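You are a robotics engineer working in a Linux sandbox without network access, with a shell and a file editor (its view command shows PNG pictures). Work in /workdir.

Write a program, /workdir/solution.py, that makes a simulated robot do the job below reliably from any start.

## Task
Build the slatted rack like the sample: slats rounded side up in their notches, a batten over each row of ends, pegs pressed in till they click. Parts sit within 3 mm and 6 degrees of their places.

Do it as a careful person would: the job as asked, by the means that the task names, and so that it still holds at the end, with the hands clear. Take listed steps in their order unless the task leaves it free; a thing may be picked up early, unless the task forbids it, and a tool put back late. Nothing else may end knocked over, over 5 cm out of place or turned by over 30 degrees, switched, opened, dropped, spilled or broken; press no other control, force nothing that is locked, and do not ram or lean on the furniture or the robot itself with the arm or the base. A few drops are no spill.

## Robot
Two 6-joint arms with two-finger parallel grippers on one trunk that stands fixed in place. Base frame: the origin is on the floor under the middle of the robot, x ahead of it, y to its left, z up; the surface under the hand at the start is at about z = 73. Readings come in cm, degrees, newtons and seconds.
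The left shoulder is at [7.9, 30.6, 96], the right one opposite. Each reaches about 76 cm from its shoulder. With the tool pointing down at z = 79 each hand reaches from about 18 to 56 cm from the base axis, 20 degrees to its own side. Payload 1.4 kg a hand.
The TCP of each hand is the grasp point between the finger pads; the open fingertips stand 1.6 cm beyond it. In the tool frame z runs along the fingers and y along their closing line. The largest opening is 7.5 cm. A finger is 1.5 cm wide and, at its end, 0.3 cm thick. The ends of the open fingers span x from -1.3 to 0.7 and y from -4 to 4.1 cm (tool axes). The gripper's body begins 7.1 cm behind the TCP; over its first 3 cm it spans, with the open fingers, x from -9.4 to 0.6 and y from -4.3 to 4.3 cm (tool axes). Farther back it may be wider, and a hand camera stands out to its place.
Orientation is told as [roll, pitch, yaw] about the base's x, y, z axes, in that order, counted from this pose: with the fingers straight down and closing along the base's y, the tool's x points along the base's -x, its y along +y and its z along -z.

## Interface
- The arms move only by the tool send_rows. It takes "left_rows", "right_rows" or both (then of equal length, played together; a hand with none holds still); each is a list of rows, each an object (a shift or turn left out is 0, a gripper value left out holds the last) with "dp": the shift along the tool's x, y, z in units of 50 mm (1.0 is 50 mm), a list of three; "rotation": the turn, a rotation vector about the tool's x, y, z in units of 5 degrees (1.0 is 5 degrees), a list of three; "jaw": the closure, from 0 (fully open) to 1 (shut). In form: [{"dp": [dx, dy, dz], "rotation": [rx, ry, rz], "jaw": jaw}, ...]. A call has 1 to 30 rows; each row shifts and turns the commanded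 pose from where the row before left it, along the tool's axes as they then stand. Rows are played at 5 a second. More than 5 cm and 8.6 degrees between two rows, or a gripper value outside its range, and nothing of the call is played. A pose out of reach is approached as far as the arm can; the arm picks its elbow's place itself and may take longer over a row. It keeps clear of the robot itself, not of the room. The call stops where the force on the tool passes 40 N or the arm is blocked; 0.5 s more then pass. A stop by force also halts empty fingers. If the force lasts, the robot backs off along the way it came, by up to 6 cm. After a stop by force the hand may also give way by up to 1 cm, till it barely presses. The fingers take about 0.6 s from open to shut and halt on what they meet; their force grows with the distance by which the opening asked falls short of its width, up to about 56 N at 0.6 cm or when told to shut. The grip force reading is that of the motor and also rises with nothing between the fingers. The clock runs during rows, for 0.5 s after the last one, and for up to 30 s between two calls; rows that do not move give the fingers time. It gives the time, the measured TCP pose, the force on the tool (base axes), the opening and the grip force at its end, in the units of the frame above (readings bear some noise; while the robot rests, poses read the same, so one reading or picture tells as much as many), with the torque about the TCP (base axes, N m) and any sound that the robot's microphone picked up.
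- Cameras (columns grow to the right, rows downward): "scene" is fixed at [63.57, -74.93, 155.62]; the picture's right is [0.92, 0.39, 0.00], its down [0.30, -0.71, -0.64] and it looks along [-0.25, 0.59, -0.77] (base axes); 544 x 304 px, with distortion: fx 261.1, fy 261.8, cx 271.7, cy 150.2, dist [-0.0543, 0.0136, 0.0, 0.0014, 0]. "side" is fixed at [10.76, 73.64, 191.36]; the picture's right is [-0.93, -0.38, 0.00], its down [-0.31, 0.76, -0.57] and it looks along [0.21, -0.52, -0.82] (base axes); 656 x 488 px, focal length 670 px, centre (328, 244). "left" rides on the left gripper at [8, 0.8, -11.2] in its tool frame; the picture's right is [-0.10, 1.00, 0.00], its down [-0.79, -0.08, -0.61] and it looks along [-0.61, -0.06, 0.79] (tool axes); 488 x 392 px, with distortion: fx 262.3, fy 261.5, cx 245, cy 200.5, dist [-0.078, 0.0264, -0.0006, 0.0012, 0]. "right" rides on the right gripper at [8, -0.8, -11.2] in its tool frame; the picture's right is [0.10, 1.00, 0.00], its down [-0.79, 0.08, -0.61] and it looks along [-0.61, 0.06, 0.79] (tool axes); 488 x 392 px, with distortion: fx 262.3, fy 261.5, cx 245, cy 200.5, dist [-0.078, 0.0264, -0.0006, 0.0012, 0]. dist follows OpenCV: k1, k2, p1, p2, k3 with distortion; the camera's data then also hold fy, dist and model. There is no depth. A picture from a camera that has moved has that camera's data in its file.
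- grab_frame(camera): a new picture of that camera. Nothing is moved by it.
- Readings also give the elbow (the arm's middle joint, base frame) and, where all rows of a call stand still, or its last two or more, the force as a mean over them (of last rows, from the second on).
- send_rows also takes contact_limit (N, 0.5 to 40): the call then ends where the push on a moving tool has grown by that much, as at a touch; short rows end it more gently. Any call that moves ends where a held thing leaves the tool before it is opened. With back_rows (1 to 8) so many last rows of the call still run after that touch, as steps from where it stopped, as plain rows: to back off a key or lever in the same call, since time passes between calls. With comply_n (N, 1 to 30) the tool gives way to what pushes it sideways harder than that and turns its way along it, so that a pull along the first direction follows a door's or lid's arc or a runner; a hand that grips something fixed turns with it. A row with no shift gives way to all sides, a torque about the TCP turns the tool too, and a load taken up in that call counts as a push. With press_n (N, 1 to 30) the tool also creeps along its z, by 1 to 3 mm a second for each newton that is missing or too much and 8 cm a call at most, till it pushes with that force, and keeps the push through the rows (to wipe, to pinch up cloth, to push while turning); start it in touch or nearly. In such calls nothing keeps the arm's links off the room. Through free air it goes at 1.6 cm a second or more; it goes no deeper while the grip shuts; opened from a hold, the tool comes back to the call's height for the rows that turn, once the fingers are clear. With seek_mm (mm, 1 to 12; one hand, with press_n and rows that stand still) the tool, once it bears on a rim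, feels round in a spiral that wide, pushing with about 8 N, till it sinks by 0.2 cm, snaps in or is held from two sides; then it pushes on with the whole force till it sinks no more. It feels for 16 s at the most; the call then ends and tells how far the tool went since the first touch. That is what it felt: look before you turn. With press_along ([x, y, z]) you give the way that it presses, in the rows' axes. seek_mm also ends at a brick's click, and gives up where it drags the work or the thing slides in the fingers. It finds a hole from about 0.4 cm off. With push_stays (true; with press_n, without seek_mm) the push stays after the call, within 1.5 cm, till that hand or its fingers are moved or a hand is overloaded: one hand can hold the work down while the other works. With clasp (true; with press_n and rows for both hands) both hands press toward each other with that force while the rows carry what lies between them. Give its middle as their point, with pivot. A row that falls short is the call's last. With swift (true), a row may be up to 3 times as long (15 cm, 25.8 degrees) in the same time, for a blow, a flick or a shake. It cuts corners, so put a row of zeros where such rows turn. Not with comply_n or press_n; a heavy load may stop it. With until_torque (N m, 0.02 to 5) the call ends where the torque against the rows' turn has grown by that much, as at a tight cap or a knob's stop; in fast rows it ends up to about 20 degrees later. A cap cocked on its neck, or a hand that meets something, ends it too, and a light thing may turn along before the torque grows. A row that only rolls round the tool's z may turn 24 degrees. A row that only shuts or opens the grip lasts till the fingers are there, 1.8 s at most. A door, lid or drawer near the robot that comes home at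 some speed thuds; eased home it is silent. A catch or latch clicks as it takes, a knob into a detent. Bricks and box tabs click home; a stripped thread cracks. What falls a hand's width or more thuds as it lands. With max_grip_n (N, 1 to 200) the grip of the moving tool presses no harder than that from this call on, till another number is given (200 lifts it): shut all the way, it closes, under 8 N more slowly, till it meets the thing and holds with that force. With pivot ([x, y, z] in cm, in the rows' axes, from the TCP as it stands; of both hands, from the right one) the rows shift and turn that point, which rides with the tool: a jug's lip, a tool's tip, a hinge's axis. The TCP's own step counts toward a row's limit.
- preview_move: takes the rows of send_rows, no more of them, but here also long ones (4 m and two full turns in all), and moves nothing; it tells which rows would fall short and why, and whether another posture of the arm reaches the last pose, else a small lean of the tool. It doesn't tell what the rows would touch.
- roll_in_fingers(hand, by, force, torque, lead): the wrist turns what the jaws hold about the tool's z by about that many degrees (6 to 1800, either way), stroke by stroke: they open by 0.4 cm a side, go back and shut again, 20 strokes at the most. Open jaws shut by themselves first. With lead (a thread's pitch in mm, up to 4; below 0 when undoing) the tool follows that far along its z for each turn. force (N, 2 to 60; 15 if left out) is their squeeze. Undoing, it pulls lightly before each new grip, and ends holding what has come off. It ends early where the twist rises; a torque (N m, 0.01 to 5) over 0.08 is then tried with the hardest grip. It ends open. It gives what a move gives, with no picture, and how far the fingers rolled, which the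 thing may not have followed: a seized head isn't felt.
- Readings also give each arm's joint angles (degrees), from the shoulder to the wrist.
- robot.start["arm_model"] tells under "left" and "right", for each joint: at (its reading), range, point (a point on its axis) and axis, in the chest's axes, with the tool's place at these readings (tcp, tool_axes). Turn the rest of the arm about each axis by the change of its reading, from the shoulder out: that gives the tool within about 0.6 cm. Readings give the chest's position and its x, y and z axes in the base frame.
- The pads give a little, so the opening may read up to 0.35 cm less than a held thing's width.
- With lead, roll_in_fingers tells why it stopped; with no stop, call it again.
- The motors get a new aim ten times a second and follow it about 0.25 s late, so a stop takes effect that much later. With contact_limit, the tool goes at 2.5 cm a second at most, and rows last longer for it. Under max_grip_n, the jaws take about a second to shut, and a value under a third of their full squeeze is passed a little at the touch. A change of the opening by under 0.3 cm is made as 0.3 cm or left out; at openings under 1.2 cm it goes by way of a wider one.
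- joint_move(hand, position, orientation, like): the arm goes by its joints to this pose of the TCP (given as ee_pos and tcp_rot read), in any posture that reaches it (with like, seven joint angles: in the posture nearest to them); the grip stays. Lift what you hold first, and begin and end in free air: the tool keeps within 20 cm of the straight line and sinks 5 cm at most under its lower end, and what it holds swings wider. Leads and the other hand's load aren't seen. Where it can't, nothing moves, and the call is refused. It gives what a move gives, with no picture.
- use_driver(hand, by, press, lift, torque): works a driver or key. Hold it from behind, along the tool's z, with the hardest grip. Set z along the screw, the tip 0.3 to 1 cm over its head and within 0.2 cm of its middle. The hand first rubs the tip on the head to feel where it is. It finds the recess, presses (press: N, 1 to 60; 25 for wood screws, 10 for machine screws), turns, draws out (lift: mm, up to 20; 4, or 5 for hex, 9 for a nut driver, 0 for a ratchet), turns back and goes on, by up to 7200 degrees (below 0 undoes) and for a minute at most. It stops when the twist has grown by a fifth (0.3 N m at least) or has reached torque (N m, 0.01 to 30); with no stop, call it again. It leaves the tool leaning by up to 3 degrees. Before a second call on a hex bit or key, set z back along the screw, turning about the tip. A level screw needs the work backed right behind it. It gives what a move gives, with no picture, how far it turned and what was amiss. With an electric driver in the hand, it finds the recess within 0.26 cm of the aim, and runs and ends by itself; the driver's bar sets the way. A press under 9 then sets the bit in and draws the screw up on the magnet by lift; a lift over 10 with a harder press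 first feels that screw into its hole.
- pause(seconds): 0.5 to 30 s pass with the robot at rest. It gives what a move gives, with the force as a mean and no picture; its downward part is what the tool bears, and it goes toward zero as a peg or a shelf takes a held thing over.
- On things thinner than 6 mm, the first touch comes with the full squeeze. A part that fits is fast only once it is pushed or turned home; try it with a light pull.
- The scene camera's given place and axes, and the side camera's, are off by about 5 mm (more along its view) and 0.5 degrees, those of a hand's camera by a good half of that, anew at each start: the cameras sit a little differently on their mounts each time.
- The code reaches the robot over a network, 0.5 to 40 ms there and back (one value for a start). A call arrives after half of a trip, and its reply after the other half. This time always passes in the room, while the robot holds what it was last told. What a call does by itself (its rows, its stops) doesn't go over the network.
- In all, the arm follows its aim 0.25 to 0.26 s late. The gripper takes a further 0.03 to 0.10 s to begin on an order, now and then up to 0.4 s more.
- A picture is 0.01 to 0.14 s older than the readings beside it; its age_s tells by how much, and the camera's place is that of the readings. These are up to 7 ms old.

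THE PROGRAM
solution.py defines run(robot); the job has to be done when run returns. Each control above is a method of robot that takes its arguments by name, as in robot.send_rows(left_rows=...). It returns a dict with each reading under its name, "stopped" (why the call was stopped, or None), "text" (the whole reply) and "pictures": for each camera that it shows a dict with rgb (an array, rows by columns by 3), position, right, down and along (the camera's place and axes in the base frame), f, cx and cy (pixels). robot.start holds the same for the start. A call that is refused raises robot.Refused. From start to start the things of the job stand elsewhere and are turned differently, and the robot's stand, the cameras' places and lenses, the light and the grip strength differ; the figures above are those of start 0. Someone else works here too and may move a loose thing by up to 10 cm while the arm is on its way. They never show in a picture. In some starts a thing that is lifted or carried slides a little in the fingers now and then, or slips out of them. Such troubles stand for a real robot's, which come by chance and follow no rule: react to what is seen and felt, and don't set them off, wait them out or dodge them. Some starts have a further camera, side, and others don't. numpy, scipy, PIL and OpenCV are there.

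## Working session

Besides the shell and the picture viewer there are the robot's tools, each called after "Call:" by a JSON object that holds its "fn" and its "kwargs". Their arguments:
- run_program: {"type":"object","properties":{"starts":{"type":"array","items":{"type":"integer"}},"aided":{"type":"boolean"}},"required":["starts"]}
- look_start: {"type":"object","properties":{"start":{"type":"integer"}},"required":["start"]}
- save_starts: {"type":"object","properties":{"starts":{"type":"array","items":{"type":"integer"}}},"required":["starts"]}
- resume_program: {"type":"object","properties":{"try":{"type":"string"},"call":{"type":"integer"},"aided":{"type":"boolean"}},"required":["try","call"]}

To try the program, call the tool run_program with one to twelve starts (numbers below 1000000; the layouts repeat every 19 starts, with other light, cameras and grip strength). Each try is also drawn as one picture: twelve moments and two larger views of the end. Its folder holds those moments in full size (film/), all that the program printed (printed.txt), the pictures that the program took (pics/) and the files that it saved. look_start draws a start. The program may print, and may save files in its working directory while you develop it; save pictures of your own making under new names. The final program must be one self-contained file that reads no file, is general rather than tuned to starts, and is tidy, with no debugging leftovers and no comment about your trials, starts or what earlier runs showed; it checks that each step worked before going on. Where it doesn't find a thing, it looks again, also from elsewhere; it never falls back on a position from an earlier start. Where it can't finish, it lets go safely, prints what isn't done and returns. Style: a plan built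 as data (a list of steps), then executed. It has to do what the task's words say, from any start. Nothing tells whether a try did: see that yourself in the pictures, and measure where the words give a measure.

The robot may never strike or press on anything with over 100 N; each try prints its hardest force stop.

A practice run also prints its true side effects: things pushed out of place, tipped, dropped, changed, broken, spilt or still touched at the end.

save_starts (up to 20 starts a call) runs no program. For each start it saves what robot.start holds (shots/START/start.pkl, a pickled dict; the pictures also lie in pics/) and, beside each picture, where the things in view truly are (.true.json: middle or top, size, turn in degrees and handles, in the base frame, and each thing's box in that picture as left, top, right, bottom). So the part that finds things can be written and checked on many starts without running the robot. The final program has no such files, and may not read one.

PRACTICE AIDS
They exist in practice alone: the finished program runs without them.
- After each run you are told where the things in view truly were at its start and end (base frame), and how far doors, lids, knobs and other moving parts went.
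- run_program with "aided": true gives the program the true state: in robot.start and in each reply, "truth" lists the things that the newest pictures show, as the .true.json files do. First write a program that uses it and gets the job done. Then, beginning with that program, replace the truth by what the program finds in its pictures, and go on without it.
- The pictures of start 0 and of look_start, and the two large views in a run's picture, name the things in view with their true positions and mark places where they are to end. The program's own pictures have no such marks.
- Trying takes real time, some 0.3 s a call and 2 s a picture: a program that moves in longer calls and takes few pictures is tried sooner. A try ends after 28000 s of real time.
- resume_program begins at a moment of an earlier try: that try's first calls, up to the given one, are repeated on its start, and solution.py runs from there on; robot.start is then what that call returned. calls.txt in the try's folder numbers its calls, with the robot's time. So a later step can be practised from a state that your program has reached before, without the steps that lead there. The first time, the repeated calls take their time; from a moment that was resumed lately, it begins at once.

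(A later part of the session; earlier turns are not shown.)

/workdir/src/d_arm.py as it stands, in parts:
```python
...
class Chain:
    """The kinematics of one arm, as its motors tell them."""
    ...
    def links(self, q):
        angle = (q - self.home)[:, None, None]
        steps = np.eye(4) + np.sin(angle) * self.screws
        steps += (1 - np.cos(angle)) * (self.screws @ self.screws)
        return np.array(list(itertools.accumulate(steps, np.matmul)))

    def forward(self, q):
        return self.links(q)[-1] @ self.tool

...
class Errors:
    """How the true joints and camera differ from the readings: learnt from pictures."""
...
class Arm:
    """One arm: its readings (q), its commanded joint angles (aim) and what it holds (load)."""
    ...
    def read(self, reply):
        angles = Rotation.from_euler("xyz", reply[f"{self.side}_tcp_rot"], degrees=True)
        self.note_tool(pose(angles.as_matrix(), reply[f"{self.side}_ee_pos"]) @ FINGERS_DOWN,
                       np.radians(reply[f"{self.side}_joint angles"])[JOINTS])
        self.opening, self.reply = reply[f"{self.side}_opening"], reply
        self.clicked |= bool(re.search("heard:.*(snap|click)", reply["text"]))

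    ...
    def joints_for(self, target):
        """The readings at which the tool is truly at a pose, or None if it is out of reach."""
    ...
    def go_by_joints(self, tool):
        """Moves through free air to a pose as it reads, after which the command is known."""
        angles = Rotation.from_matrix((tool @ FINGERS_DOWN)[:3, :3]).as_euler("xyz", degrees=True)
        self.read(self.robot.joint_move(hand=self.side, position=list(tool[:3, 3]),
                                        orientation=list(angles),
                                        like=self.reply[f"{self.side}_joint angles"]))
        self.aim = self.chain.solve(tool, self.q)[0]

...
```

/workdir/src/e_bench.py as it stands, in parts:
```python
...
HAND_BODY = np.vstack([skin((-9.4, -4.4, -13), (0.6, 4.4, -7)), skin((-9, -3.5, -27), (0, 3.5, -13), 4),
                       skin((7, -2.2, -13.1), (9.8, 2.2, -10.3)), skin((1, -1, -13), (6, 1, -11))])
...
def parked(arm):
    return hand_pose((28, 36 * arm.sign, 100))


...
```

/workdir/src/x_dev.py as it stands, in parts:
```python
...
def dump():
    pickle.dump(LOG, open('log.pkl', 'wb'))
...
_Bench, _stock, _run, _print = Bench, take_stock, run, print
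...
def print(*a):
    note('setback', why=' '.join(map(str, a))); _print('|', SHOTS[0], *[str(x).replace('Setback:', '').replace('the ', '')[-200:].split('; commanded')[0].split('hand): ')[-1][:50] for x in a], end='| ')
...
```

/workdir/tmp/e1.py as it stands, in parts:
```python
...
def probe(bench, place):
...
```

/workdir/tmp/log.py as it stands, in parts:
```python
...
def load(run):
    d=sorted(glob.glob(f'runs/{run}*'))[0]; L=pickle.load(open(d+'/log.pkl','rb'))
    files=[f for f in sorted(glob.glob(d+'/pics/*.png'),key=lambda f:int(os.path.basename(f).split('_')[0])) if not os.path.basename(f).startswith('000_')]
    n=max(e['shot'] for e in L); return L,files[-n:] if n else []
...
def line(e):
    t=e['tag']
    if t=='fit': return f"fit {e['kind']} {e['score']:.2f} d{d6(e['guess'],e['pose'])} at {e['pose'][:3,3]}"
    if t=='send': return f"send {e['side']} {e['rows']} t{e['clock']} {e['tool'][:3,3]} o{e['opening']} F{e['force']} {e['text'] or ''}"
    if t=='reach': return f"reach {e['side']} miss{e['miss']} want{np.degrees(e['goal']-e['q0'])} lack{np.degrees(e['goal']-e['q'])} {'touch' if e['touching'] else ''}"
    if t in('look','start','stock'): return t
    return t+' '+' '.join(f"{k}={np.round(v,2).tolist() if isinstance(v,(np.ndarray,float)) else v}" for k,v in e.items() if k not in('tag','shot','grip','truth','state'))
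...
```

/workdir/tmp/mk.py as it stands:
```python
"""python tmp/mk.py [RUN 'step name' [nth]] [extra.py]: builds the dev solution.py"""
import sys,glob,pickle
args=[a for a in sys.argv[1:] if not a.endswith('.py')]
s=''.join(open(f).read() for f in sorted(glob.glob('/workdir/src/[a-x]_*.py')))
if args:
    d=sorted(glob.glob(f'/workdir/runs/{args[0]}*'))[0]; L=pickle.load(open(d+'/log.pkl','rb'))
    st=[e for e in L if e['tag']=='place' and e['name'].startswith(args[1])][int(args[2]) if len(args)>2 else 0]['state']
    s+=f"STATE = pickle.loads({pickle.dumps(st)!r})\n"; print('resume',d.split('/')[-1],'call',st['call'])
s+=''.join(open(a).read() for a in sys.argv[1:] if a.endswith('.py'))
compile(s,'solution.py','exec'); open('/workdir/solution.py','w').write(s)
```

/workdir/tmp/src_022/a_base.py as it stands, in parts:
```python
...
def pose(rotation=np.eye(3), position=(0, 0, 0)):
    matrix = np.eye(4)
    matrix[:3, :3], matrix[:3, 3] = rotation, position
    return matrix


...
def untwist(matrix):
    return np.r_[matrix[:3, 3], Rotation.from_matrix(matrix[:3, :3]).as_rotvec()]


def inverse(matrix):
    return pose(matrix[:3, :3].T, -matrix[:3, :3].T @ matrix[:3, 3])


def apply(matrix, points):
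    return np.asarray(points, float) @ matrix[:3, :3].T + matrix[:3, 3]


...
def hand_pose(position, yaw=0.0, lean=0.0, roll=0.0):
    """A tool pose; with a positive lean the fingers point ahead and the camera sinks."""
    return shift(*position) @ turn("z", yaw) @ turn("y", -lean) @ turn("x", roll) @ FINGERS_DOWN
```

View /workdir/tmp/a.png

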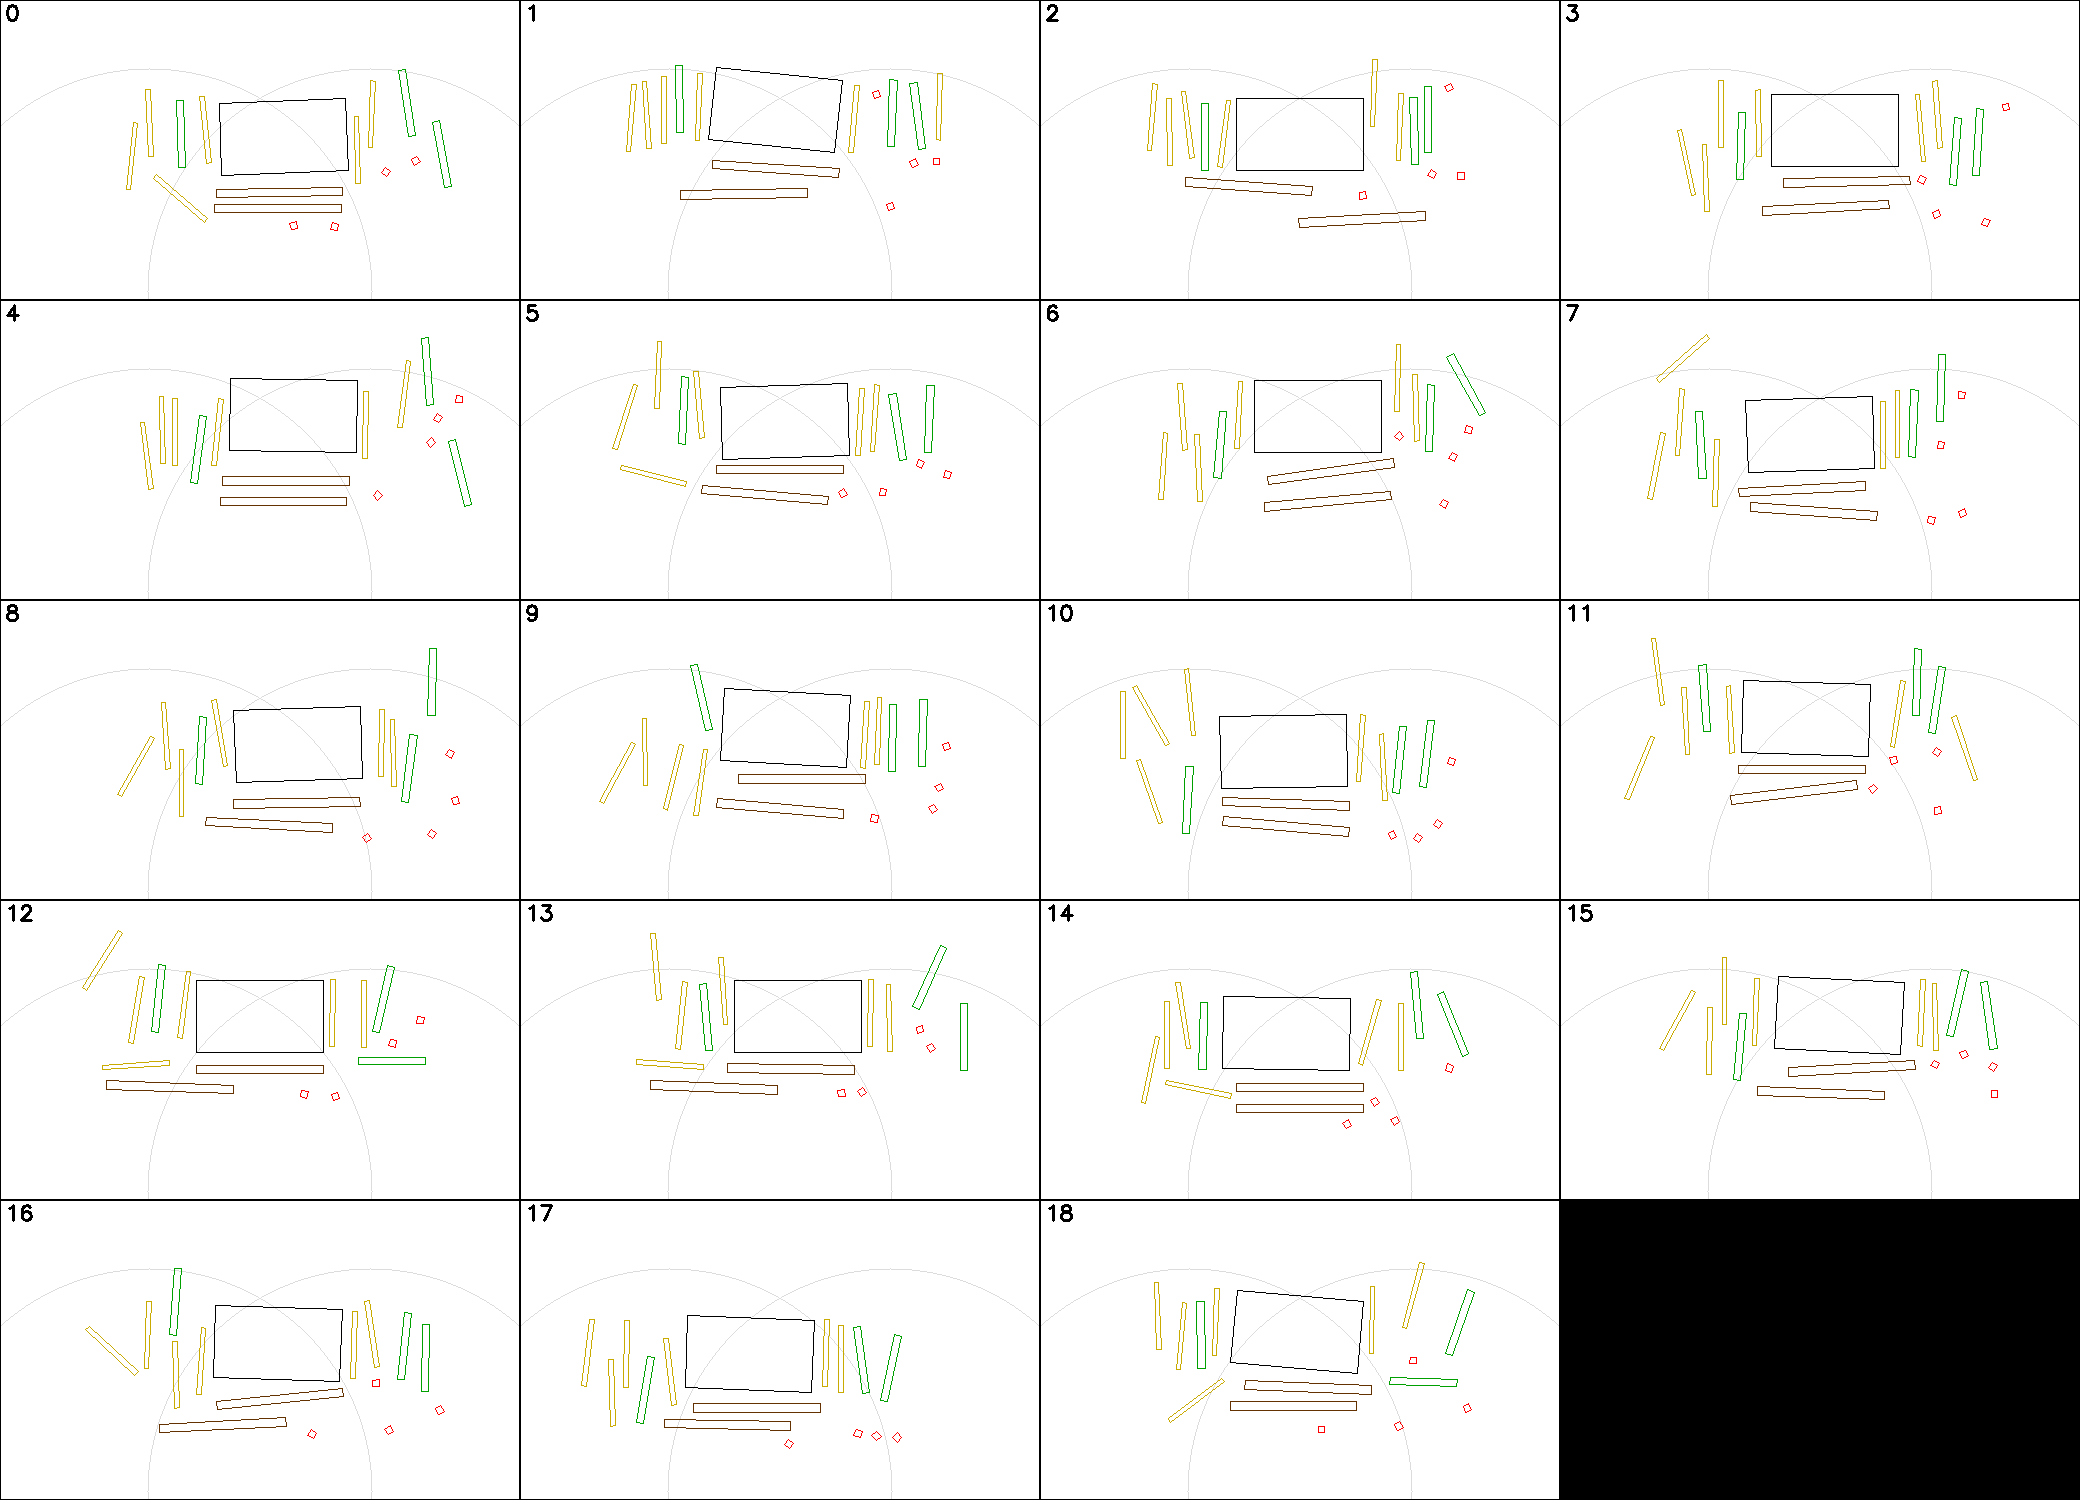

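```bash
cd /workdir && python tmp/log.py 027_start10 list 72 74 send fetch setback relay | cut -c1-520 | tail -8; python tmp/log.py 027_start10 list 82 91 send fetch setback | grep -i "reach\|fetch" | cut -c1-500;  python tmp/log.py 027_start8 list 122 132 send push setback seat| grep -i "reach\|push\|seat" | cut -c1-600
```

```text
74 fetch side=left cost=0.7 along=-4 lean=22
74 send left 11 t357.7 [29.09 31.13 79.19] o3.28 F[1.5, -1.6, -0.4] 
74 setback why=Setback: left arm stopped: out of reach
74 send left 7 t359.6 [28.54 31.08 85.63] o3.28 F[-0.2, -0.8, -1.4] 
74 send left 7 t362.4 [ 28.11  35.88 100.03] o3.28 F[-2.2, -0.5, -0.9] 
74 send right 2 t363.3 [ 28.07 -36.05  99.98] o2.48 F[-0.5, -0.8, 0.7] 
74 send left 2 t364.2 [ 28.03  36.07 100.03] o3.28 F[1.0, 0.2, 0.2] 
74 send right 3 t365.4 [ 25.97 -40.01 100.04] o0.0 F[-0.1, 0.3, -0.2] 
82 fetch side=left cost=0.71 along=-4 lean=22
83 setback why=Setback: left arm stopped: out of reach
91 fetch side=left cost=0.7 along=-4 lean=22
91 setback why=Setback: left arm stopped: out of reach
123 setback why=Setback: right arm stopped: out of reach
132 setback why=Setback: right arm stopped: out of reach
```

```bash
cd /workdir && python tmp/log.py 027_start2 list 1 32 fit setback | grep -v "spotted" | cut -c1-140 | grep "frame\|finger\|setback" | head -50; python tmp/log.py 027_start8 list 8 16 fit setback | cut -c1-140 | tail -18
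```

```text
8 fit frame 0.69 d[ 0.66  0.21  0.71  0.46 -3.76 -0.69] at [53.16  0.71 73.71]
8 fit frame 0.72 d[ 0.4   0.3   1.54  1.44 -3.58 -0.26] at [52.9   1.3  74.54]
8 fit frame 0.13 d[ 1.3  -0.64  0.33  0.07 -2.88  1.6 ] at [54.8   8.36 73.33]
8 fit frame 0.18 d[ 0.48 -0.12  0.77  0.68 -5.62 -0.51] at [54.49 -1.07 73.77]
8 fit frame 0.18 d[ 0.21  0.07  1.89  1.13 -2.91  0.67] at [53.7  -0.41 74.89]
9 fit frame 0.77 d[-0.72  0.29 -0.17  0.83 -2.13 -0.09] at [51.32  0.78 72.96]
9 fit fingertips 0.59 d[-0.02  0.12  0.13 -0.22 -0.02  0.23] at [40.01 -7.6  85.58]
10 fit frame 0.84 d[-0.32 -0.04 -0.22  0.05  0.46 -0.29] at [48.85  0.23 72.85]
10 fit fingertips 0.80 d[-0.02  0.01  0.01 -0.15 -0.1   0.1 ] at [ 38.97 -13.84  82.72]
11 fit frame 0.67 d[-0.27  0.24 -0.    0.7   0.62  0.15] at [48.81  0.55 73.07]
11 fit fingertips 0.88 d[-0.01 -0.01  0.01 -0.09 -0.09  0.1 ] at [ 41.05 -15.78  85.92]
12 fit frame 0.67 d[-0.   -0.1  -0.15 -0.17  0.17  0.08] at [49.28  0.27 73.14]
12 fit fingertips 1.00 d[ 0.05 -0.   -0.03  0.02 -0.01  0.02] at [ 43.21 -19.63  90.4 ]
13 fit frame 0.08 d[ 0.49 -0.18  1.37 -0.51 -0.67 -0.91] at [49.58  0.14 74.66]
13 fit fingertips 0.92 d[ 0.26 -0.14 -0.13  0.12  0.02 -0.06] at [36.61  8.42 86.41]
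14 fit frame 0.04 d[-0.47 -0.35  0.78  1.37 -6.12 -4.5 ] at [48.62 -0.04 74.07]
14 fit fingertips 0.97 d[ 0.01 -0.01 -0.02  0.07  0.07 -0.06] at [38.85 14.45 83.18]
15 fit frame 0.11 d[ 1.5  -0.49  0.97 -0.94 -3.75  3.71] at [50.6  -0.16 74.26]
15 fit fingertips 1.00 d[ 0.01 -0.   -0.01  0.05  0.04 -0.04] at [41.09 16.36 86.16]
16 fit frame 0.04 d[ 2.01 -0.54  0.63 -1.47 -2.58  3.22] at [51.11 -0.2  73.92]
16 fit fingertips 0.89 d[-0.01 -0.01  0.01  0.07 -0.01 -0.05] at [43.11 20.29 90.41]
16 setback why=Setback: the left camera sees too little of the frame
24 fit frame 0.49 d[-0.44  0.17 -0.58 -0.15  0.7   0.32] at [48.65  0.47 72.71]
24 fit frame 0.79 d[-0.39  0.18 -0.36 -0.02  0.48  0.08] at [48.7   0.49 72.93]
24 fit frame 0.68 d[ 0.08 -0.06 -0.03 -0.09  0.12 -0.  ] at [49.18  0.25 73.26]
24 fit frame 0.74 d[0.   0.02 0.06 0.27 0.1  0.12] at [49.1   0.33 73.35]
24 fit frame 0.07 d[ -0.21   0.33   0.07   2.14 -13.24   0.1 ] at [48.88  0.64 73.37]
24 fit frame 0.12 d[ 1.87 -1.27 -0.26 -1.18 -2.8  -0.01] at [54.87  8.73 73.03]
24 fit frame 0.01 d[ 0.6  -0.4   0.14 -4.59 -0.07 -0.64] at [49.7  -0.08 73.43]
24 fit frame 0.02 d[ 1.   -0.93  0.43  2.37 -5.42 -1.1 ] at [50.11 -0.6  73.73]
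24 fit frame 0.68 d[ 0.31 -0.04  1.43 -2.36 -4.51 -1.63] at [54.31 -1.01 74.72]
24 fit frame 0.03 d[-1.24 -1.01  1.46  3.88  1.73  3.01] at [47.86 -0.71 74.75]
24 fit frame 0.70 d[ 0.28 -0.08  2.03 -2.71 -4.25 -1.86] at [53.78 -0.55 75.32]
25 fit frame 0.81 d[-0.16  0.08  0.17  0.07  0.1  -0.09] at [49.29  0.22 73.09]
25 fit fingertips 0.80 d[ 0.01 -0.04  0.08  0.05  0.01  0.01] at [37.17 -8.14 85.52]
26 fit frame 0.80 d[-0.24  0.01 -0.25  0.31  0.57 -0.12] at [49.04  0.61 73.1 ]
26 fit fingertips 0.74 d[-0.04  0.04  0.04  0.1  -0.03 -0.12] at [ 39.1  -13.55  83.43]
27 fit frame 0.67 d[-0.07  0.26  0.16  1.12  0.17  0.2 ] at [49.2   0.82 73.39]
27 fit fingertips 0.86 d[-0.03  0.01  0.02  0.13 -0.1  -0.03] at [ 41.44 -15.59  86.19]
28 fit frame 0.70 d[ 0.11 -0.07 -0.07  0.05  0.19  0.05] at [49.3   0.42 73.26]
28 fit fingertips 0.96 d[ 0.02  0.03 -0.01  0.07 -0.05 -0.02] at [ 43.17 -19.51  90.29]
29 fit frame 0.73 d[-0.25 -0.01 -0.03  0.04 -0.13  0.2 ] at [48.95  0.4  73.3 ]
29 fit fingertips 0.93 d[ 0.09  0.05 -0.34  0.18 -0.01 -0.15] at [37.12  8.41 86.84]
30 fit frame 0.75 d[-0.41  0.03 -0.17 -0.12  0.84  0.11] at [48.73  0.52 73.16]
30 fit fingertips 0.72 d[-0.02 -0.03  0.02  0.19  0.01 -0.17] at [38.8  14.55 83.03]
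31 fit frame 0.64 d[-0.19 -0.   -0.15  0.04  0.43 -0.16] at [48.93  0.54 73.27]
31 fit fingertips 0.94 d[ 0.02  0.01 -0.    0.05 -0.01 -0.06] at [41.01 16.7  86.39]
32 fit frame 0.63 d[ 0.12  0.13 -0.14  0.29  0.2   0.06] at [49.2   0.71 73.33]
32 fit fingertips 0.91 d[ 0.04  0.02 -0.01 -0.07  0.01  0.03] at [42.92 20.65 90.53]
32 fit frame 0.52 d[-0.11 -0.05 -0.49 -0.09  0.62  0.36] at [48.91  0.68 73.  ]
8 fit frame 0.78 d[ 1.62 -0.77 -1.71 -1.84  3.22  0.65] at [ 47.66 -11.69  71.29]
9 fit frame 0.68 d[ 0.36  0.15  0.02 -0.14  0.95  0.05] at [ 49.77 -10.49  72.44]
9 fit fingertips 0.97 d[-0.09  0.    0.11 -0.01 -0.02  0.02] at [ 37.41 -18.57  85.23]
10 fit frame 0.78 d[-0.03  0.23 -0.01  0.5   0.46  0.36] at [ 49.7  -10.23  72.67]
10 fit fingertips 0.88 d[-0.04 -0.01 -0.01 -0.01 -0.09  0.03] at [ 39.72 -24.52  82.8 ]
11 fit frame 0.67 d[-0.07  0.29  0.18  0.86  0.54  0.12] at [ 49.49 -10.04  72.89]
11 fit fingertips 0.97 d[ 0.01  0.01 -0.06  0.1  -0.11 -0.04] at [ 41.65 -26.29  85.79]
12 fit frame 0.67 d[-0.02 -0.13  0.04  0.03  0.43 -0.1 ] at [ 49.42 -10.41  72.8 ]
12 fit fingertips 0.97 d[ 0.1   0.04 -0.06  0.01 -0.06 -0.01] at [ 43.4  -30.27  89.72]
13 fit frame 0.09 d[-1.35  0.45  0.55  0.93  4.9   1.84] at [48.11 -9.88 73.38]
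13 fit fingertips 0.91 d[-0.46 -0.26  0.71 -0.03 -0.02  0.02] at [37.94 -2.42 85.07]
14 fit frame 0.11 d[-1.11  0.92  0.59  0.31  2.27  1.55] at [48.34 -9.41 73.43]
14 fit fingertips 0.83 d[-0.29 -0.12  0.57 -0.   -0.04 -0.01] at [39.92  3.47 82.48]
15 fit frame 0.12 d[-1.25  0.82  0.48  1.41 -1.67  0.65] at [48.21 -9.51 73.33]
15 fit fingertips 0.86 d[-0.13 -0.03  0.4  -0.02 -0.07  0.04] at [41.53  5.6  85.35]
16 fit frame 0.12 d[-2.09  2.94  2.48  6.1   3.61  0.23] at [47.28 -7.42 75.33]
16 fit fingertips 0.95 d[-0.04 -0.01  0.16 -0.01 -0.05  0.03] at [43.4   9.8  89.69]
16 setback why=Setback: the left camera sees too little of the frame
```

```bash
cd /workdir && grep -n -i "reach" runs/027_start10/calls.txt | head -5 | cut -c1-400; python - <<'E'
exec(open('tmp/log.py').read().split("if __name__")[0])
for run in ('027_start10','027_start8'):
    L,f=load(run)
    for i,e in enumerate(L):
        if e['tag']=='setback' and 'out of reach' in e['why']:
            s=[x for x in L[:i] if x['tag']=='send'][-2:]
            for x in s: print(run,x['shot'],x['side'],x['rows'],x['tool'][:3,3],np.degrees(x['q']),x['text'], x['aim'] is None or np.degrees(x['aim']))
            print([line(x) for x in L[:i] if x['tag'] in('push','seat','fetch','relay')][-1][:300])
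L,f=load('027_start10'); st=L[0]['start']; print(np.array(st['arm_model']['left']['range']))
E
```

```text
027_start10 73 left 8 [42.44 14.53 81.62] [ 25.11  26.64 111.02  19.66  99.83  23.98] [] [ 24.82  25.61 110.76  19.72  99.75  23.9 ]
027_start10 74 left 11 [29.09 31.13 79.19] [ -2.57   0.37 153.68   2.7   88.44  -5.01] [] True
fetch side=left cost=0.7 along=-4 lean=22
027_start10 82 left 10 [28.43 31.84 79.45] [ -4.7   -1.03 153.9    4.78  87.36  -7.11] [] [ -3.86  -1.42 155.3    3.16  87.05  -6.3 ]
027_start10 83 left 3 [28.26 31.81 79.36] [ -4.75  -0.84 153.88   5.13  87.27  -7.27] [] True
fetch side=left cost=0.71 along=-4 lean=22
027_start10 91 left 11 [28.08 36.07 99.96] [-12.16   0.47  99.72  78.8   90.38 -13.34] [] [-12.47   0.07  99.97  78.75  89.95 -13.62]
027_start10 91 left 10 [28.56 31.35 79.28] [ -3.27  -0.07 153.41   4.77  87.85  -6.08] [] True
fetch side=left cost=0.7 along=-4 lean=22
027_start10 99 left 11 [ 27.9   36.11 100.03] [-12.5    0.18  99.85  79.03  90.08 -13.78] [] [-12.69  -0.04 100.06  78.84  89.7  -13.82]
027_start10 99 left 10 [28.45 31.58 79.37] [ -3.85  -0.51 153.53   5.09  87.77  -6.53] [] True
fetch side=left cost=0.7 along=-4 lean=22
027_start10 107 left 10 [28.16 31.62 79.53] [ -4.25  -1.96 154.52   5.    87.31  -6.96] [] [ -3.65  -2.25 155.54   3.69  87.15  -6.17]
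027_start10 108 left 3 [28.14 31.54 79.5 ] [ -4.02  -1.9  154.53   5.02  87.41  -6.75] [] True
fetch side=left cost=0.71 along=-4 lean=22
027_start10 116 left 11 [ 28.02  36.13 100.03] [-12.35   0.12  99.87  78.72  90.3  -13.64] [] [-12.71  -0.15 100.12  78.76  90.02 -14.04]
027_start10 116 left 10 [28.24 31.56 79.44] [ -3.84  -1.37 154.22   4.96  87.81  -6.32] [] True
fetch side=left cost=0.71 along=-4 lean=22
027_start10 124 left 10 [28.17 31.47 79.49] [ -3.79  -1.68 154.29   5.22  87.56  -6.46] [] [ -3.36  -2.53 155.93   3.6   87.22  -5.87]
027_start10 125 left 3 [27.93 31.48 79.32] [ -3.85  -1.2  154.22   5.61  87.59  -6.64] [] True
fetch side=left cost=0.71 along=-4 lean=22
027_start10 133 left 11 [ 28.03  36.15 100.03] [-12.06   0.59  99.49  79.11  90.84 -13.25] [] [-12.44  -0.26 100.3   78.92  90.42 -13.47]
027_start10 133 left 10 [28.08 31.48 79.65] [ -3.73  -2.2  154.22   5.9   87.73  -6.31] [] True
fetch side=left cost=0.71 along=-4 lean=22
027_start8 122 right 16 [ 42.91 -11.07  88.63] [27.54 41.93 67.73 70.02 91.17  9.03] [] [27.76 41.4  67.5  70.56 91.4   9.38]
027_start8 123 right 24 [ 24.99 -22.9   78.26] [ 54.26  25.67 141.14  29.48 119.47 -49.01] [] True
fetch side=right cost=0.23 along=0.45 lean=-39
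027_start8 131 right 14 [ 42.49 -11.44  88.78] [27.5  41.17 68.76 70.4  91.47  8.69] [] [27.81 42.08 68.09 69.74 91.61  9.13]
027_start8 132 right 24 [ 24.87 -23.09  78.2 ] [ 53.81  26.12 140.69  30.39 118.95 -49.12] [] True
fetch side=right cost=0.23 along=0.45 lean=-39
[[-148.  173.]
 [ -88.  118.]
 [   0.    0.]
 [   2.  175.]
 [ -88.   88.]
 [   2.  178.]
 [-118.  118.]]
```

```bash
cd /workdir && sed -n 150,200p runs/027_start10/calls.txt | cut -c1-200 | tail -30; grep -rn "out of reach\|fell short\|fall short\|falls short" tmp/*.txt runs/0[01]*/printed.txt 2>/dev/null | head -5 | cut -c1-600
```

```text
171 294.5 s send_rows
172 294.5 s grab_frame
173 295.7 s send_rows
174 295.7 s grab_frame
175 298.1 s send_rows
176 299.3 s send_rows
177 300.6 s send_rows
178 302.8 s send_rows
179 302.8 s grab_frame
180 309.3 s send_rows
181 309.3 s grab_frame
182 311.0 s send_rows
183 311.0 s grab_frame
184 316.3 s send_rows
185 316.3 s grab_frame
186 317.8 s send_rows
187 319.9 s send_rows
188 320.0 s grab_frame
189 324.6 s send_rows
190 324.6 s grab_frame
191 325.8 s send_rows
192 325.9 s grab_frame
193 328.0 s send_rows
194 329.2 s send_rows
195 330.5 s send_rows
196 332.9 s send_rows
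197 332.9 s grab_frame
198 339.7 s send_rows
199 341.2 s send_rows
200 341.2 s grab_frame
runs/019_start0/printed.txt:18:    raise Setback(f"{self.side} arm stopped: {self.reply['stopped'] or 'out of reach'}")
```

```bash
cd /workdir && cat > tmp/probe.py <<'E'
def run(robot):
    rng = np.random.default_rng(1); out = []
    arms = [Arm(robot, 'right'), Arm(robot, 'left')]
    for arm in arms: arm.go_by_joints(parked(arm))
    n = 0
    while n < 900:
        arm = arms[n % 4 == 3]
        p = (rng.uniform(16, 42), arm.sign * rng.uniform(-8, 52), rng.uniform(74, 84))
        tool = hand_pose(p, rng.uniform(-150, 150), rng.choice([-39, -30, -10, 10, 22, 32, 42]))
        arm.errors.values = Errors.USUAL * 0
        q = arm.joints_for(tool)
        if q is None: continue
        n += 1
        poses = [arm.chain.forward(arm.aim + (q - arm.aim) * s) for s in np.linspace(0, 1, 7)]
        steps = [untwist(inverse(a) @ b) for a, b in zip(poses, poses[1:])]
        rows = [{"dp": list(s[:3] / 5), "rotation": list(np.degrees(s[3:]) / 5)} for s in steps]
        try: r = robot.preview_move(**{arm.side + '_rows': rows}); text = r['text']
        except robot.Refused as e: text = 'REFUSED ' + str(e)
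        out.append((arm.side, q, tool, text))
    pickle.dump((robot.start['arm_model'], out), open('probe.pkl', 'wb'))
    seen = set()
    for o in out:
        k = re.sub(r'[-\d.]+', '#', o[3])[:200]
        if k not in seen and len(seen) < 6: seen.add(k); _print(o[3][:500])
E
python tmp/mk.py tmp/probe.py
```

```text
(no output)
```

Call:
{"fn": "run_program", "kwargs": {"starts": [10], "aided": true}}

```text
start 10: the program ran to its end; ended at 26 s after 904 calls; force stops 0; side effects: none; picture: runs/028_start10/film.png
truly, at the start (base frame, cm): notched rack frame middle [46.9, 4.5, 74.5], turned -89.0 degrees; wide green slat middle [33.3, 31.2, 73.6], turned -93.0 degrees; narrow pale slat middle [56.8, 41.4, 73.6], turned -60.0 degrees; narrow pale slat middle [35.7, 41.8, 73.6], turned -71.0 degrees; narrow pale slat middle [60.5, 30.6, 73.6], turned -84.0 degrees; wide green slat middle [44.5, -27.6, 73.6], turned -96.0 degrees; narrow pale slat middle [54.1, 49.2, 73.6], turned 90.0 degrees; narrow pale slat middle [47.7, -16.9, 73.6], turned -94.0 degrees; narrow pale slat middle [42.4, -23.1, 73.6], turned -87.0 degrees; wide green slat middle [46.2, -35.2, 73.6], turned 83.0 degrees; dark batten middle [26.0, 3.9, 73.5], turned -95.0 degrees; dark batten middle [32.3, 3.9, 73.5], turned -92.0 degrees; wooden peg middle [26.6, -38.4, 73.9], turned -127.0 degrees; wooden peg middle [22.8, -32.8, 73.9], turned 55.0 degrees; wooden peg middle [44.1, -42.0, 73.7], turned -20.0 degrees; wooden peg middle [23.7, -25.7, 73.7], turned -63.0 degrees
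truly, at the end (base frame, cm): notched rack frame middle [46.9, 4.5, 74.5], turned -89.0 degrees; wide green slat middle [33.3, 31.2, 73.6], turned -93.0 degrees; narrow pale slat middle [56.8, 41.4, 73.6], turned -60.0 degrees; narrow pale slat middle [35.7, 41.8, 73.6], turned -71.0 degrees; narrow pale slat middle [60.5, 30.6, 73.6], turned -84.0 degrees; wide green slat middle [44.5, -27.6, 73.6], turned -96.0 degrees; narrow pale slat middle [54.1, 49.2, 73.6], turned 90.0 degrees; narrow pale slat middle [47.7, -16.9, 73.6], turned -94.0 degrees; narrow pale slat middle [42.4, -23.1, 73.6], turned -87.0 degrees; wide green slat middle [46.2, -35.2, 73.6], turned 83.0 degrees; dark batten middle [26.0, 3.9, 73.5], turned -95.0 degrees; dark batten middle [32.3, 3.9, 73.5], turned -92.0 degrees; wooden peg middle [26.6, -38.4, 73.9], turned -127.0 degrees; wooden peg middle [22.8, -32.8, 73.9], turned 55.0 degrees; wooden peg middle [44.1, -42.0, 73.7], turned -20.0 degrees; wooden peg middle [23.7, -25.7, 73.7], turned -63.0 degrees
every row is in reach
right hand would fall short: row 4, 5, 6 (row 4: the arm would meet the robot's body; short by 0.4 cm and 1.0 degrees; no clear posture reaches the last pose from here)
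right hand would fall short: row 5, 6 (row 5: the arm would meet the robot's body; short by 2.5 cm and 5.0 degrees; no clear posture reaches the last pose from here)
left hand would fall short: row 6 (row 6: the arm would meet the robot's body; short by 1.2 cm and 2.0 degrees; no clear posture reaches the last pose from here; it does with the tool turned by [-6.0, 13.0, -3.0] degrees about the base axes)
right hand would fall short: row 6 (row 6: the arm would meet the robot's body; short by 0.5 cm and 1.0 degrees; no clear posture reaches the last pose from here; it does with the tool turned by [-4.0, 12.0, 8.0] degrees about the base axes)
left hand would fall short: row 5, 6 (row 5: the arm would meet the robot's body; short by 2.0 cm and 3.0 degrees; no clear posture reaches the last pose from here)
```

```bash
cd /workdir && cat > tmp/pr.py <<'E'
exec(open('/workdir/tmp/lib.py').read())
model,out=pickle.load(open('runs/028_start10/probe.pkl','rb'))
chest=pose(np.eye(3),(0,0,96))
ch={s:Chain(model[s],chest) for s in ('left','right')}
print(ch['left'].points)
im=np.full((760,1400,3),255,np.uint8)
rows=[]
for side,q,tool,text in out:
    bad=bool(re.search(r'short: row [\d, ]*6 \(',text)); sg=1 if side=='left' else -1
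    c=ch[side]; links=c.links(q); pts=(links[:,:3,:3]@c.points[:,:,None])[...,0]+links[:,:3,3]
    rows.append((bad,np.degrees(q),pts,tool,sg))
    col=(255,0,0) if bad else (0,160,0)
    w=pts[3]; cv2.circle(im,(int(350-sg*w[1]*6+100),int(380-w[0]*6)),3,col,-1)
    cv2.circle(im,(int(750+np.degrees(q[2])*3.5),int(380-np.degrees(q[0])*-sg*3-100)),3,col,-1)
    h=apply(tool,HAND_BODY); i=np.argmin(np.hypot(h[:,0],h[:,1])); cv2.circle(im,(int(350-sg*h[i,1]*6+100),int(740-h[i,0]*6)),3,col,-1)
print(sum(r[0] for r in rows))
cv2.imwrite('tmp/a.png',im[:,:,::-1])
pickle.dump(rows,open('tmp/rows.pkl','wb'))
for r in rows:
    if r[0] and r[1][2]<152: print(r[4],r[1],'wrist',r[2][3],'tcp',r[3][:3,3],'cam',apply(r[3],(8,0,-11)),'back',apply(r[3],(-9,0,-10)))
E
python tmp/pr.py | head -50
```

```text
[[  6.    30.    91.91]
 [  7.77  29.06  96.  ]
 [ 11.86  26.9  121.99]
 [ 34.17  15.12 122.3 ]
 [ 37.69  13.26 114.92]
 [ 34.2   15.07 111.37]]
210
1 [ 56.05  12.17 130.61  27.37  88.31  -9.67] wrist [ 21.17   7.46 105.93] tcp [21.29  7.74 81.5 ] cam [17.29 16.67 90.95] back [24.2   1.23 92.91]
-1 [ 59.62  17.52 123.74  16.36  66.51 -44.06] wrist [ 21.15  -4.15 105.81] tcp [20.97  3.11 82.55] cam [24.95 -8.86 87.64] back [20.24  5.32 95.8 ]
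-1 [ 65.95  18.09 128.16  37.62 111.68 100.35] wrist [ 17.73  -3.7  104.05] tcp [19.32 -5.35 79.62] cam [ 9.72  1.05 86.82] back [23.15 -7.9  92.26]
-1 [ 71.16  10.83 135.19  19.41 106.67  47.84] wrist [ 14.27  -5.74 104.96] tcp [16.88 -3.21 80.75] cam [ 6.12 -7.37 87.95] back [21.17 -1.55 93.39]
1 [ 58.7   21.   138.69  -1.77  53.33 -55.8 ] wrist [19.3   8.13 99.75] tcp [16.59 -0.91 77.6 ] cam [23.62 10.38 80.42] back [16.59 -0.91 91.06]
1 [-23.45  22.6  139.69  31.7  126.79 -67.41] wrist [29.23 40.07 98.86] tcp [18.42 49.79 81.53] cam [18.88 49.26 95.12] back [27.2  39.82 83.64]
-1 [ 51.36   6.69 150.76  17.67  81.27 -60.6 ] wrist [ 18.49 -14.37 101.89] tcp [ 19.44 -15.2   77.39] cam [ 23.16 -24.26  86.84] back [16.73 -8.61 88.8 ]
1 [ 84.46  40.66  99.74  58.68 124.68 -58.69] wrist [  9.81  -9.26 100.97] tcp [21.5   0.27 83.84] cam [20.89 -0.09 97.42] back [10.09 -6.54 85.95]
-1 [ 71.82  51.99  92.5   72.81 102.32 -15.65] wrist [19.07  9.82 95.79] tcp [18.08 -8.31 79.76] cam [18.06 -7.6  93.35] back [17.7   4.98 81.87]
-1 [-40.89  40.52 124.18  52.05  75.91  18.06] wrist [ 29.74 -50.55  94.02] tcp [ 20.22 -35.21  77.94] cam [ 20.53 -35.84  91.53] back [ 26.12 -47.12  80.05]
1 [ 73.55  23.2  128.43  25.62 111.83  82.63] wrist [ 14.3    1.87 101.56] tcp [16.52  1.9  77.11] cam [ 5.15 -0.03 84.31] back [21.06  2.67 89.75]
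-1 [ 72.37  27.3  115.14  29.29  84.37 -34.03] wrist [ 16.23   2.21 103.69] tcp [16.98  1.85 79.24] cam [19.81 -7.52 88.68] back [14.92  8.68 90.65]
-1 [ 68.53  41.78 103.59  60.62 105.54 -28.79] wrist [20.07  5.78 98.93] tcp [21.19 -9.13 80.09] cam [ 21.46 -10.53  93.62] back [18.76  3.43 84.25]
-1 [ 58.53  23.39 121.88  37.3   99.67 -75.05] wrist [ 22.37  -3.24 103.51] tcp [27.2  -8.73 80.52] cam [ 31.33 -13.03  92.74] back [19.86 -1.08 88.8 ]
-1 [ 73.61  42.33  84.48  61.22  95.99 -36.49] wrist [ 18.12  11.24 105.64] tcp [20.37  3.5  82.71] cam [22.46 -2.09 94.93] back [16.65 13.43 91.  ]
1 [ 67.62  44.24  91.91  50.4   97.58 -49.  ] wrist [ 21.88  -8.58 101.41] tcp [24.85 -1.37 78.45] cam [27.56  3.95 90.68] back [ 20.02 -10.8   86.74]
-1 [ 49.78  13.21 144.3   33.4  130.82 106.41] wrist [ 20.82 -12.48 101.36] tcp [ 24.68 -19.78  78.81] cam [16.6  -9.22 81.63] back [ 24.68 -19.78  92.26]
-1 [ 37.55  20.53 140.42   4.65 106.81  48.37] wrist [ 25.76 -14.81  99.52] tcp [ 29.31 -14.17  75.3 ] cam [ 18.06 -11.58  82.5 ] back [ 33.79 -15.2   87.94]
-1 [ 59.08  25.37 127.81  15.15 120.01  67.56] wrist [ 21.27  -4.5  100.69] tcp [27.02 -4.25 77.03] cam [14.66 -1.7  82.12] back [29.3  -4.72 90.28]
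-1 [ 69.78  30.56 105.36  38.66  81.59 -57.03] wrist [ 18.71   4.51 105.3 ] tcp [19.83  4.02 80.81] cam [25.75 -3.77 90.25] back [15.52  9.7  92.22]
-1 [  0.51  32.67 146.27  24.06 109.81 -38.59] wrist [ 28.7  -29.79  93.83] tcp [ 16.96 -38.12  74.84] cam [ 15.92 -39.09  88.36] back [ 26.29 -29.36  79.  ]
-1 [ 56.6   23.79 131.73  14.77 109.84  63.22] wrist [ 21.55  -6.41 100.34] tcp [24.37 -5.68 76.  ] cam [12.95 -4.01 83.2 ] back [28.92 -6.34 88.64]
-1 [-66.41  13.12 150.23  13.61  68.2  -81.86] wrist [ 14.31 -49.02  99.95] tcp [ 16.53 -48.78  75.51] cam [  5.44 -51.97  82.71] back [ 20.95 -47.51  88.15]
-1 [ 71.38  30.73 125.29  16.13  83.8  -38.07] wrist [15.87 -0.69 98.74] tcp [16.69 -1.08 74.29] cam [ 20.02 -10.29  83.73] back [14.27  5.62 85.7 ]
1 [ 74.61  20.56 147.64 -16.5  105.59  26.53] wrist [11.88  8.64 97.96] tcp [16.46  1.73 75.02] cam [ 7.41 10.51 80.11] back [18.13  0.1  88.27]
1 [ 82.23  63.26  68.34  71.97 109.13 -36.92] wrist [ 12.48 -17.45  96.11] tcp [18.71 -4.36 77.13] cam [19.49 -3.17 90.66] back [ 11.71 -15.07  81.3 ]
-1 [ 82.93  17.47 139.    -3.64 123.35  46.96] wrist [  9.1   -4.99 101.11] tcp [16.48  2.02 79.24] cam [ 4.7  -4.16 82.06] back [16.48  2.02 92.69]
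1 [ 58.97   8.99 142.14 -12.7   96.55   7.33] wrist [ 17.97  10.11 103.52] tcp [25.64 -0.04 82.69] cam [16.94 10.03 85.51] back [25.64 -0.04 96.14]
-1 [-85.75  19.75 141.36  49.71  64.81  35.51] wrist [  7.82 -54.46  99.6 ] tcp [ 16.13 -39.77  83.11] cam [ 15.7  -40.33  96.69] back [  7.9  -50.2   85.21]
-1 [ 56.04  41.55 116.23  52.21  89.39   1.05] wrist [25.17 -1.53 95.34] tcp [ 16.13 -14.5   76.74] cam [ 15.3  -15.67  90.27] back [23.5  -4.04 80.9 ]
-1 [-50.13  14.28 148.43  -3.41  82.39 -19.31] wrist [ 19.8  -46.51  99.97] tcp [ 23.33 -49.58  76.  ] cam [ 13.28 -43.9   83.2 ] back [ 27.34 -51.84  88.64]
-1 [ 35.27  -8.38 149.74  36.95  80.14 -80.22] wrist [ 20.8  -19.53 106.72] tcp [ 21.61 -20.7   82.2 ] cam [ 25.84 -29.52  91.65] back [ 18.52 -14.27  93.61]
1 [ 64.21  26.67 131.28  15.77  97.79  50.87] wrist [18.45  4.24 99.14] tcp [17.39  3.84 74.65] cam [ 7.85  6.03 84.09] back [24.34  2.24 86.06]
-1 [ 68.99  15.35 130.42   2.97  82.81 -11.65] wrist [ 15.94  -4.11 104.57] tcp [17.97  4.51 81.83] cam [16.36 -8.   86.92] back [18.27  6.83 95.08]
-1 [ 64.48  28.64 148.74  18.5  115.79 -56.82] wrist [ 15.37 -10.36  94.97] tcp [ 21.45 -22.11  75.66] cam [ 22.27 -23.29  89.19] back [ 14.12 -11.63  79.82]
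1 [ 43.09  34.66 138.01  36.04  99.13 -16.15] wrist [25.05 12.17 94.18] tcp [16.69 25.27 75.5 ] cam [16.01 26.53 89.03] back [22.78 14.02 79.66]
-1 [ 58.81  17.06 134.6   19.27  94.23  24.77] wrist [ 19.8   -7.2  102.52] tcp [19.21 -7.   78.08] cam [ 11.06 -12.43  87.53] back [25.14 -3.05 89.49]
-1 [ 65.48  31.6  103.69  48.53  99.25 -67.48] wrist [ 21.49   3.97 105.29] tcp [26.24 -1.73 82.31] cam [30.33 -6.07 94.53] back [18.97  5.99 90.59]
1 [ 61.22  23.39 128.55   9.34  78.25 -30.99] wrist [ 20.11   4.32 101.43] tcp [21.1   0.1  77.37] cam [21.94 11.6  84.57] back [20.76 -4.49 90.01]
-1 [-24.07  19.75 141.87  29.57 127.61 -72.05] wrist [ 28.22 -39.92  99.48] tcp [ 18.32 -50.25  82.09] cam [ 18.75 -49.69  95.67] back [ 26.54 -39.8   84.19]
-1 [ 61.67  27.96 122.44  39.01  93.42 -19.82] wrist [ 21.04  -2.1  100.98] tcp [ 19.44 -10.3   78.08] cam [ 18.58 -16.21  90.3 ] back [20.96  0.19 86.36]
-1 [ 11.91  30.5  127.78  53.32  65.83  33.66] wrist [ 35.39 -23.79  98.2 ] tcp [ 19.41 -17.93  81.76] cam [ 20.03 -18.27  95.34] back [ 31.07 -24.31  83.87]
-1 [ 65.66   9.08 129.77  21.79 100.67  27.78] wrist [ 17.04  -5.58 107.56] tcp [19.8  -2.08 83.53] cam [10.47 -8.87 90.73] back [23.51  0.63 96.17]Traceback (most recent call last):
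  File "/workdir/tmp/pr.py", line 20, in <module>
    if r[0] and r[1][2]<152: print(r[4],r[1],'wrist',r[2][3],'tcp',r[3][:3,3],'cam',apply(r[3],(8,0,-11)),'back',apply(r[3],(-9,0,-10)))
                             ~~~~~^^^^^^^^^^^^^^^^^^^^^^^^^^^^^^^^^^^^^^^^^^^^^^^^^^^^^^^^^^^^^^^^^^^^^^^^^^^^^^^^^^^^^^^^^^^^^^^^^^^^^^
BrokenPipeError: [Errno 32] Broken pipe
```

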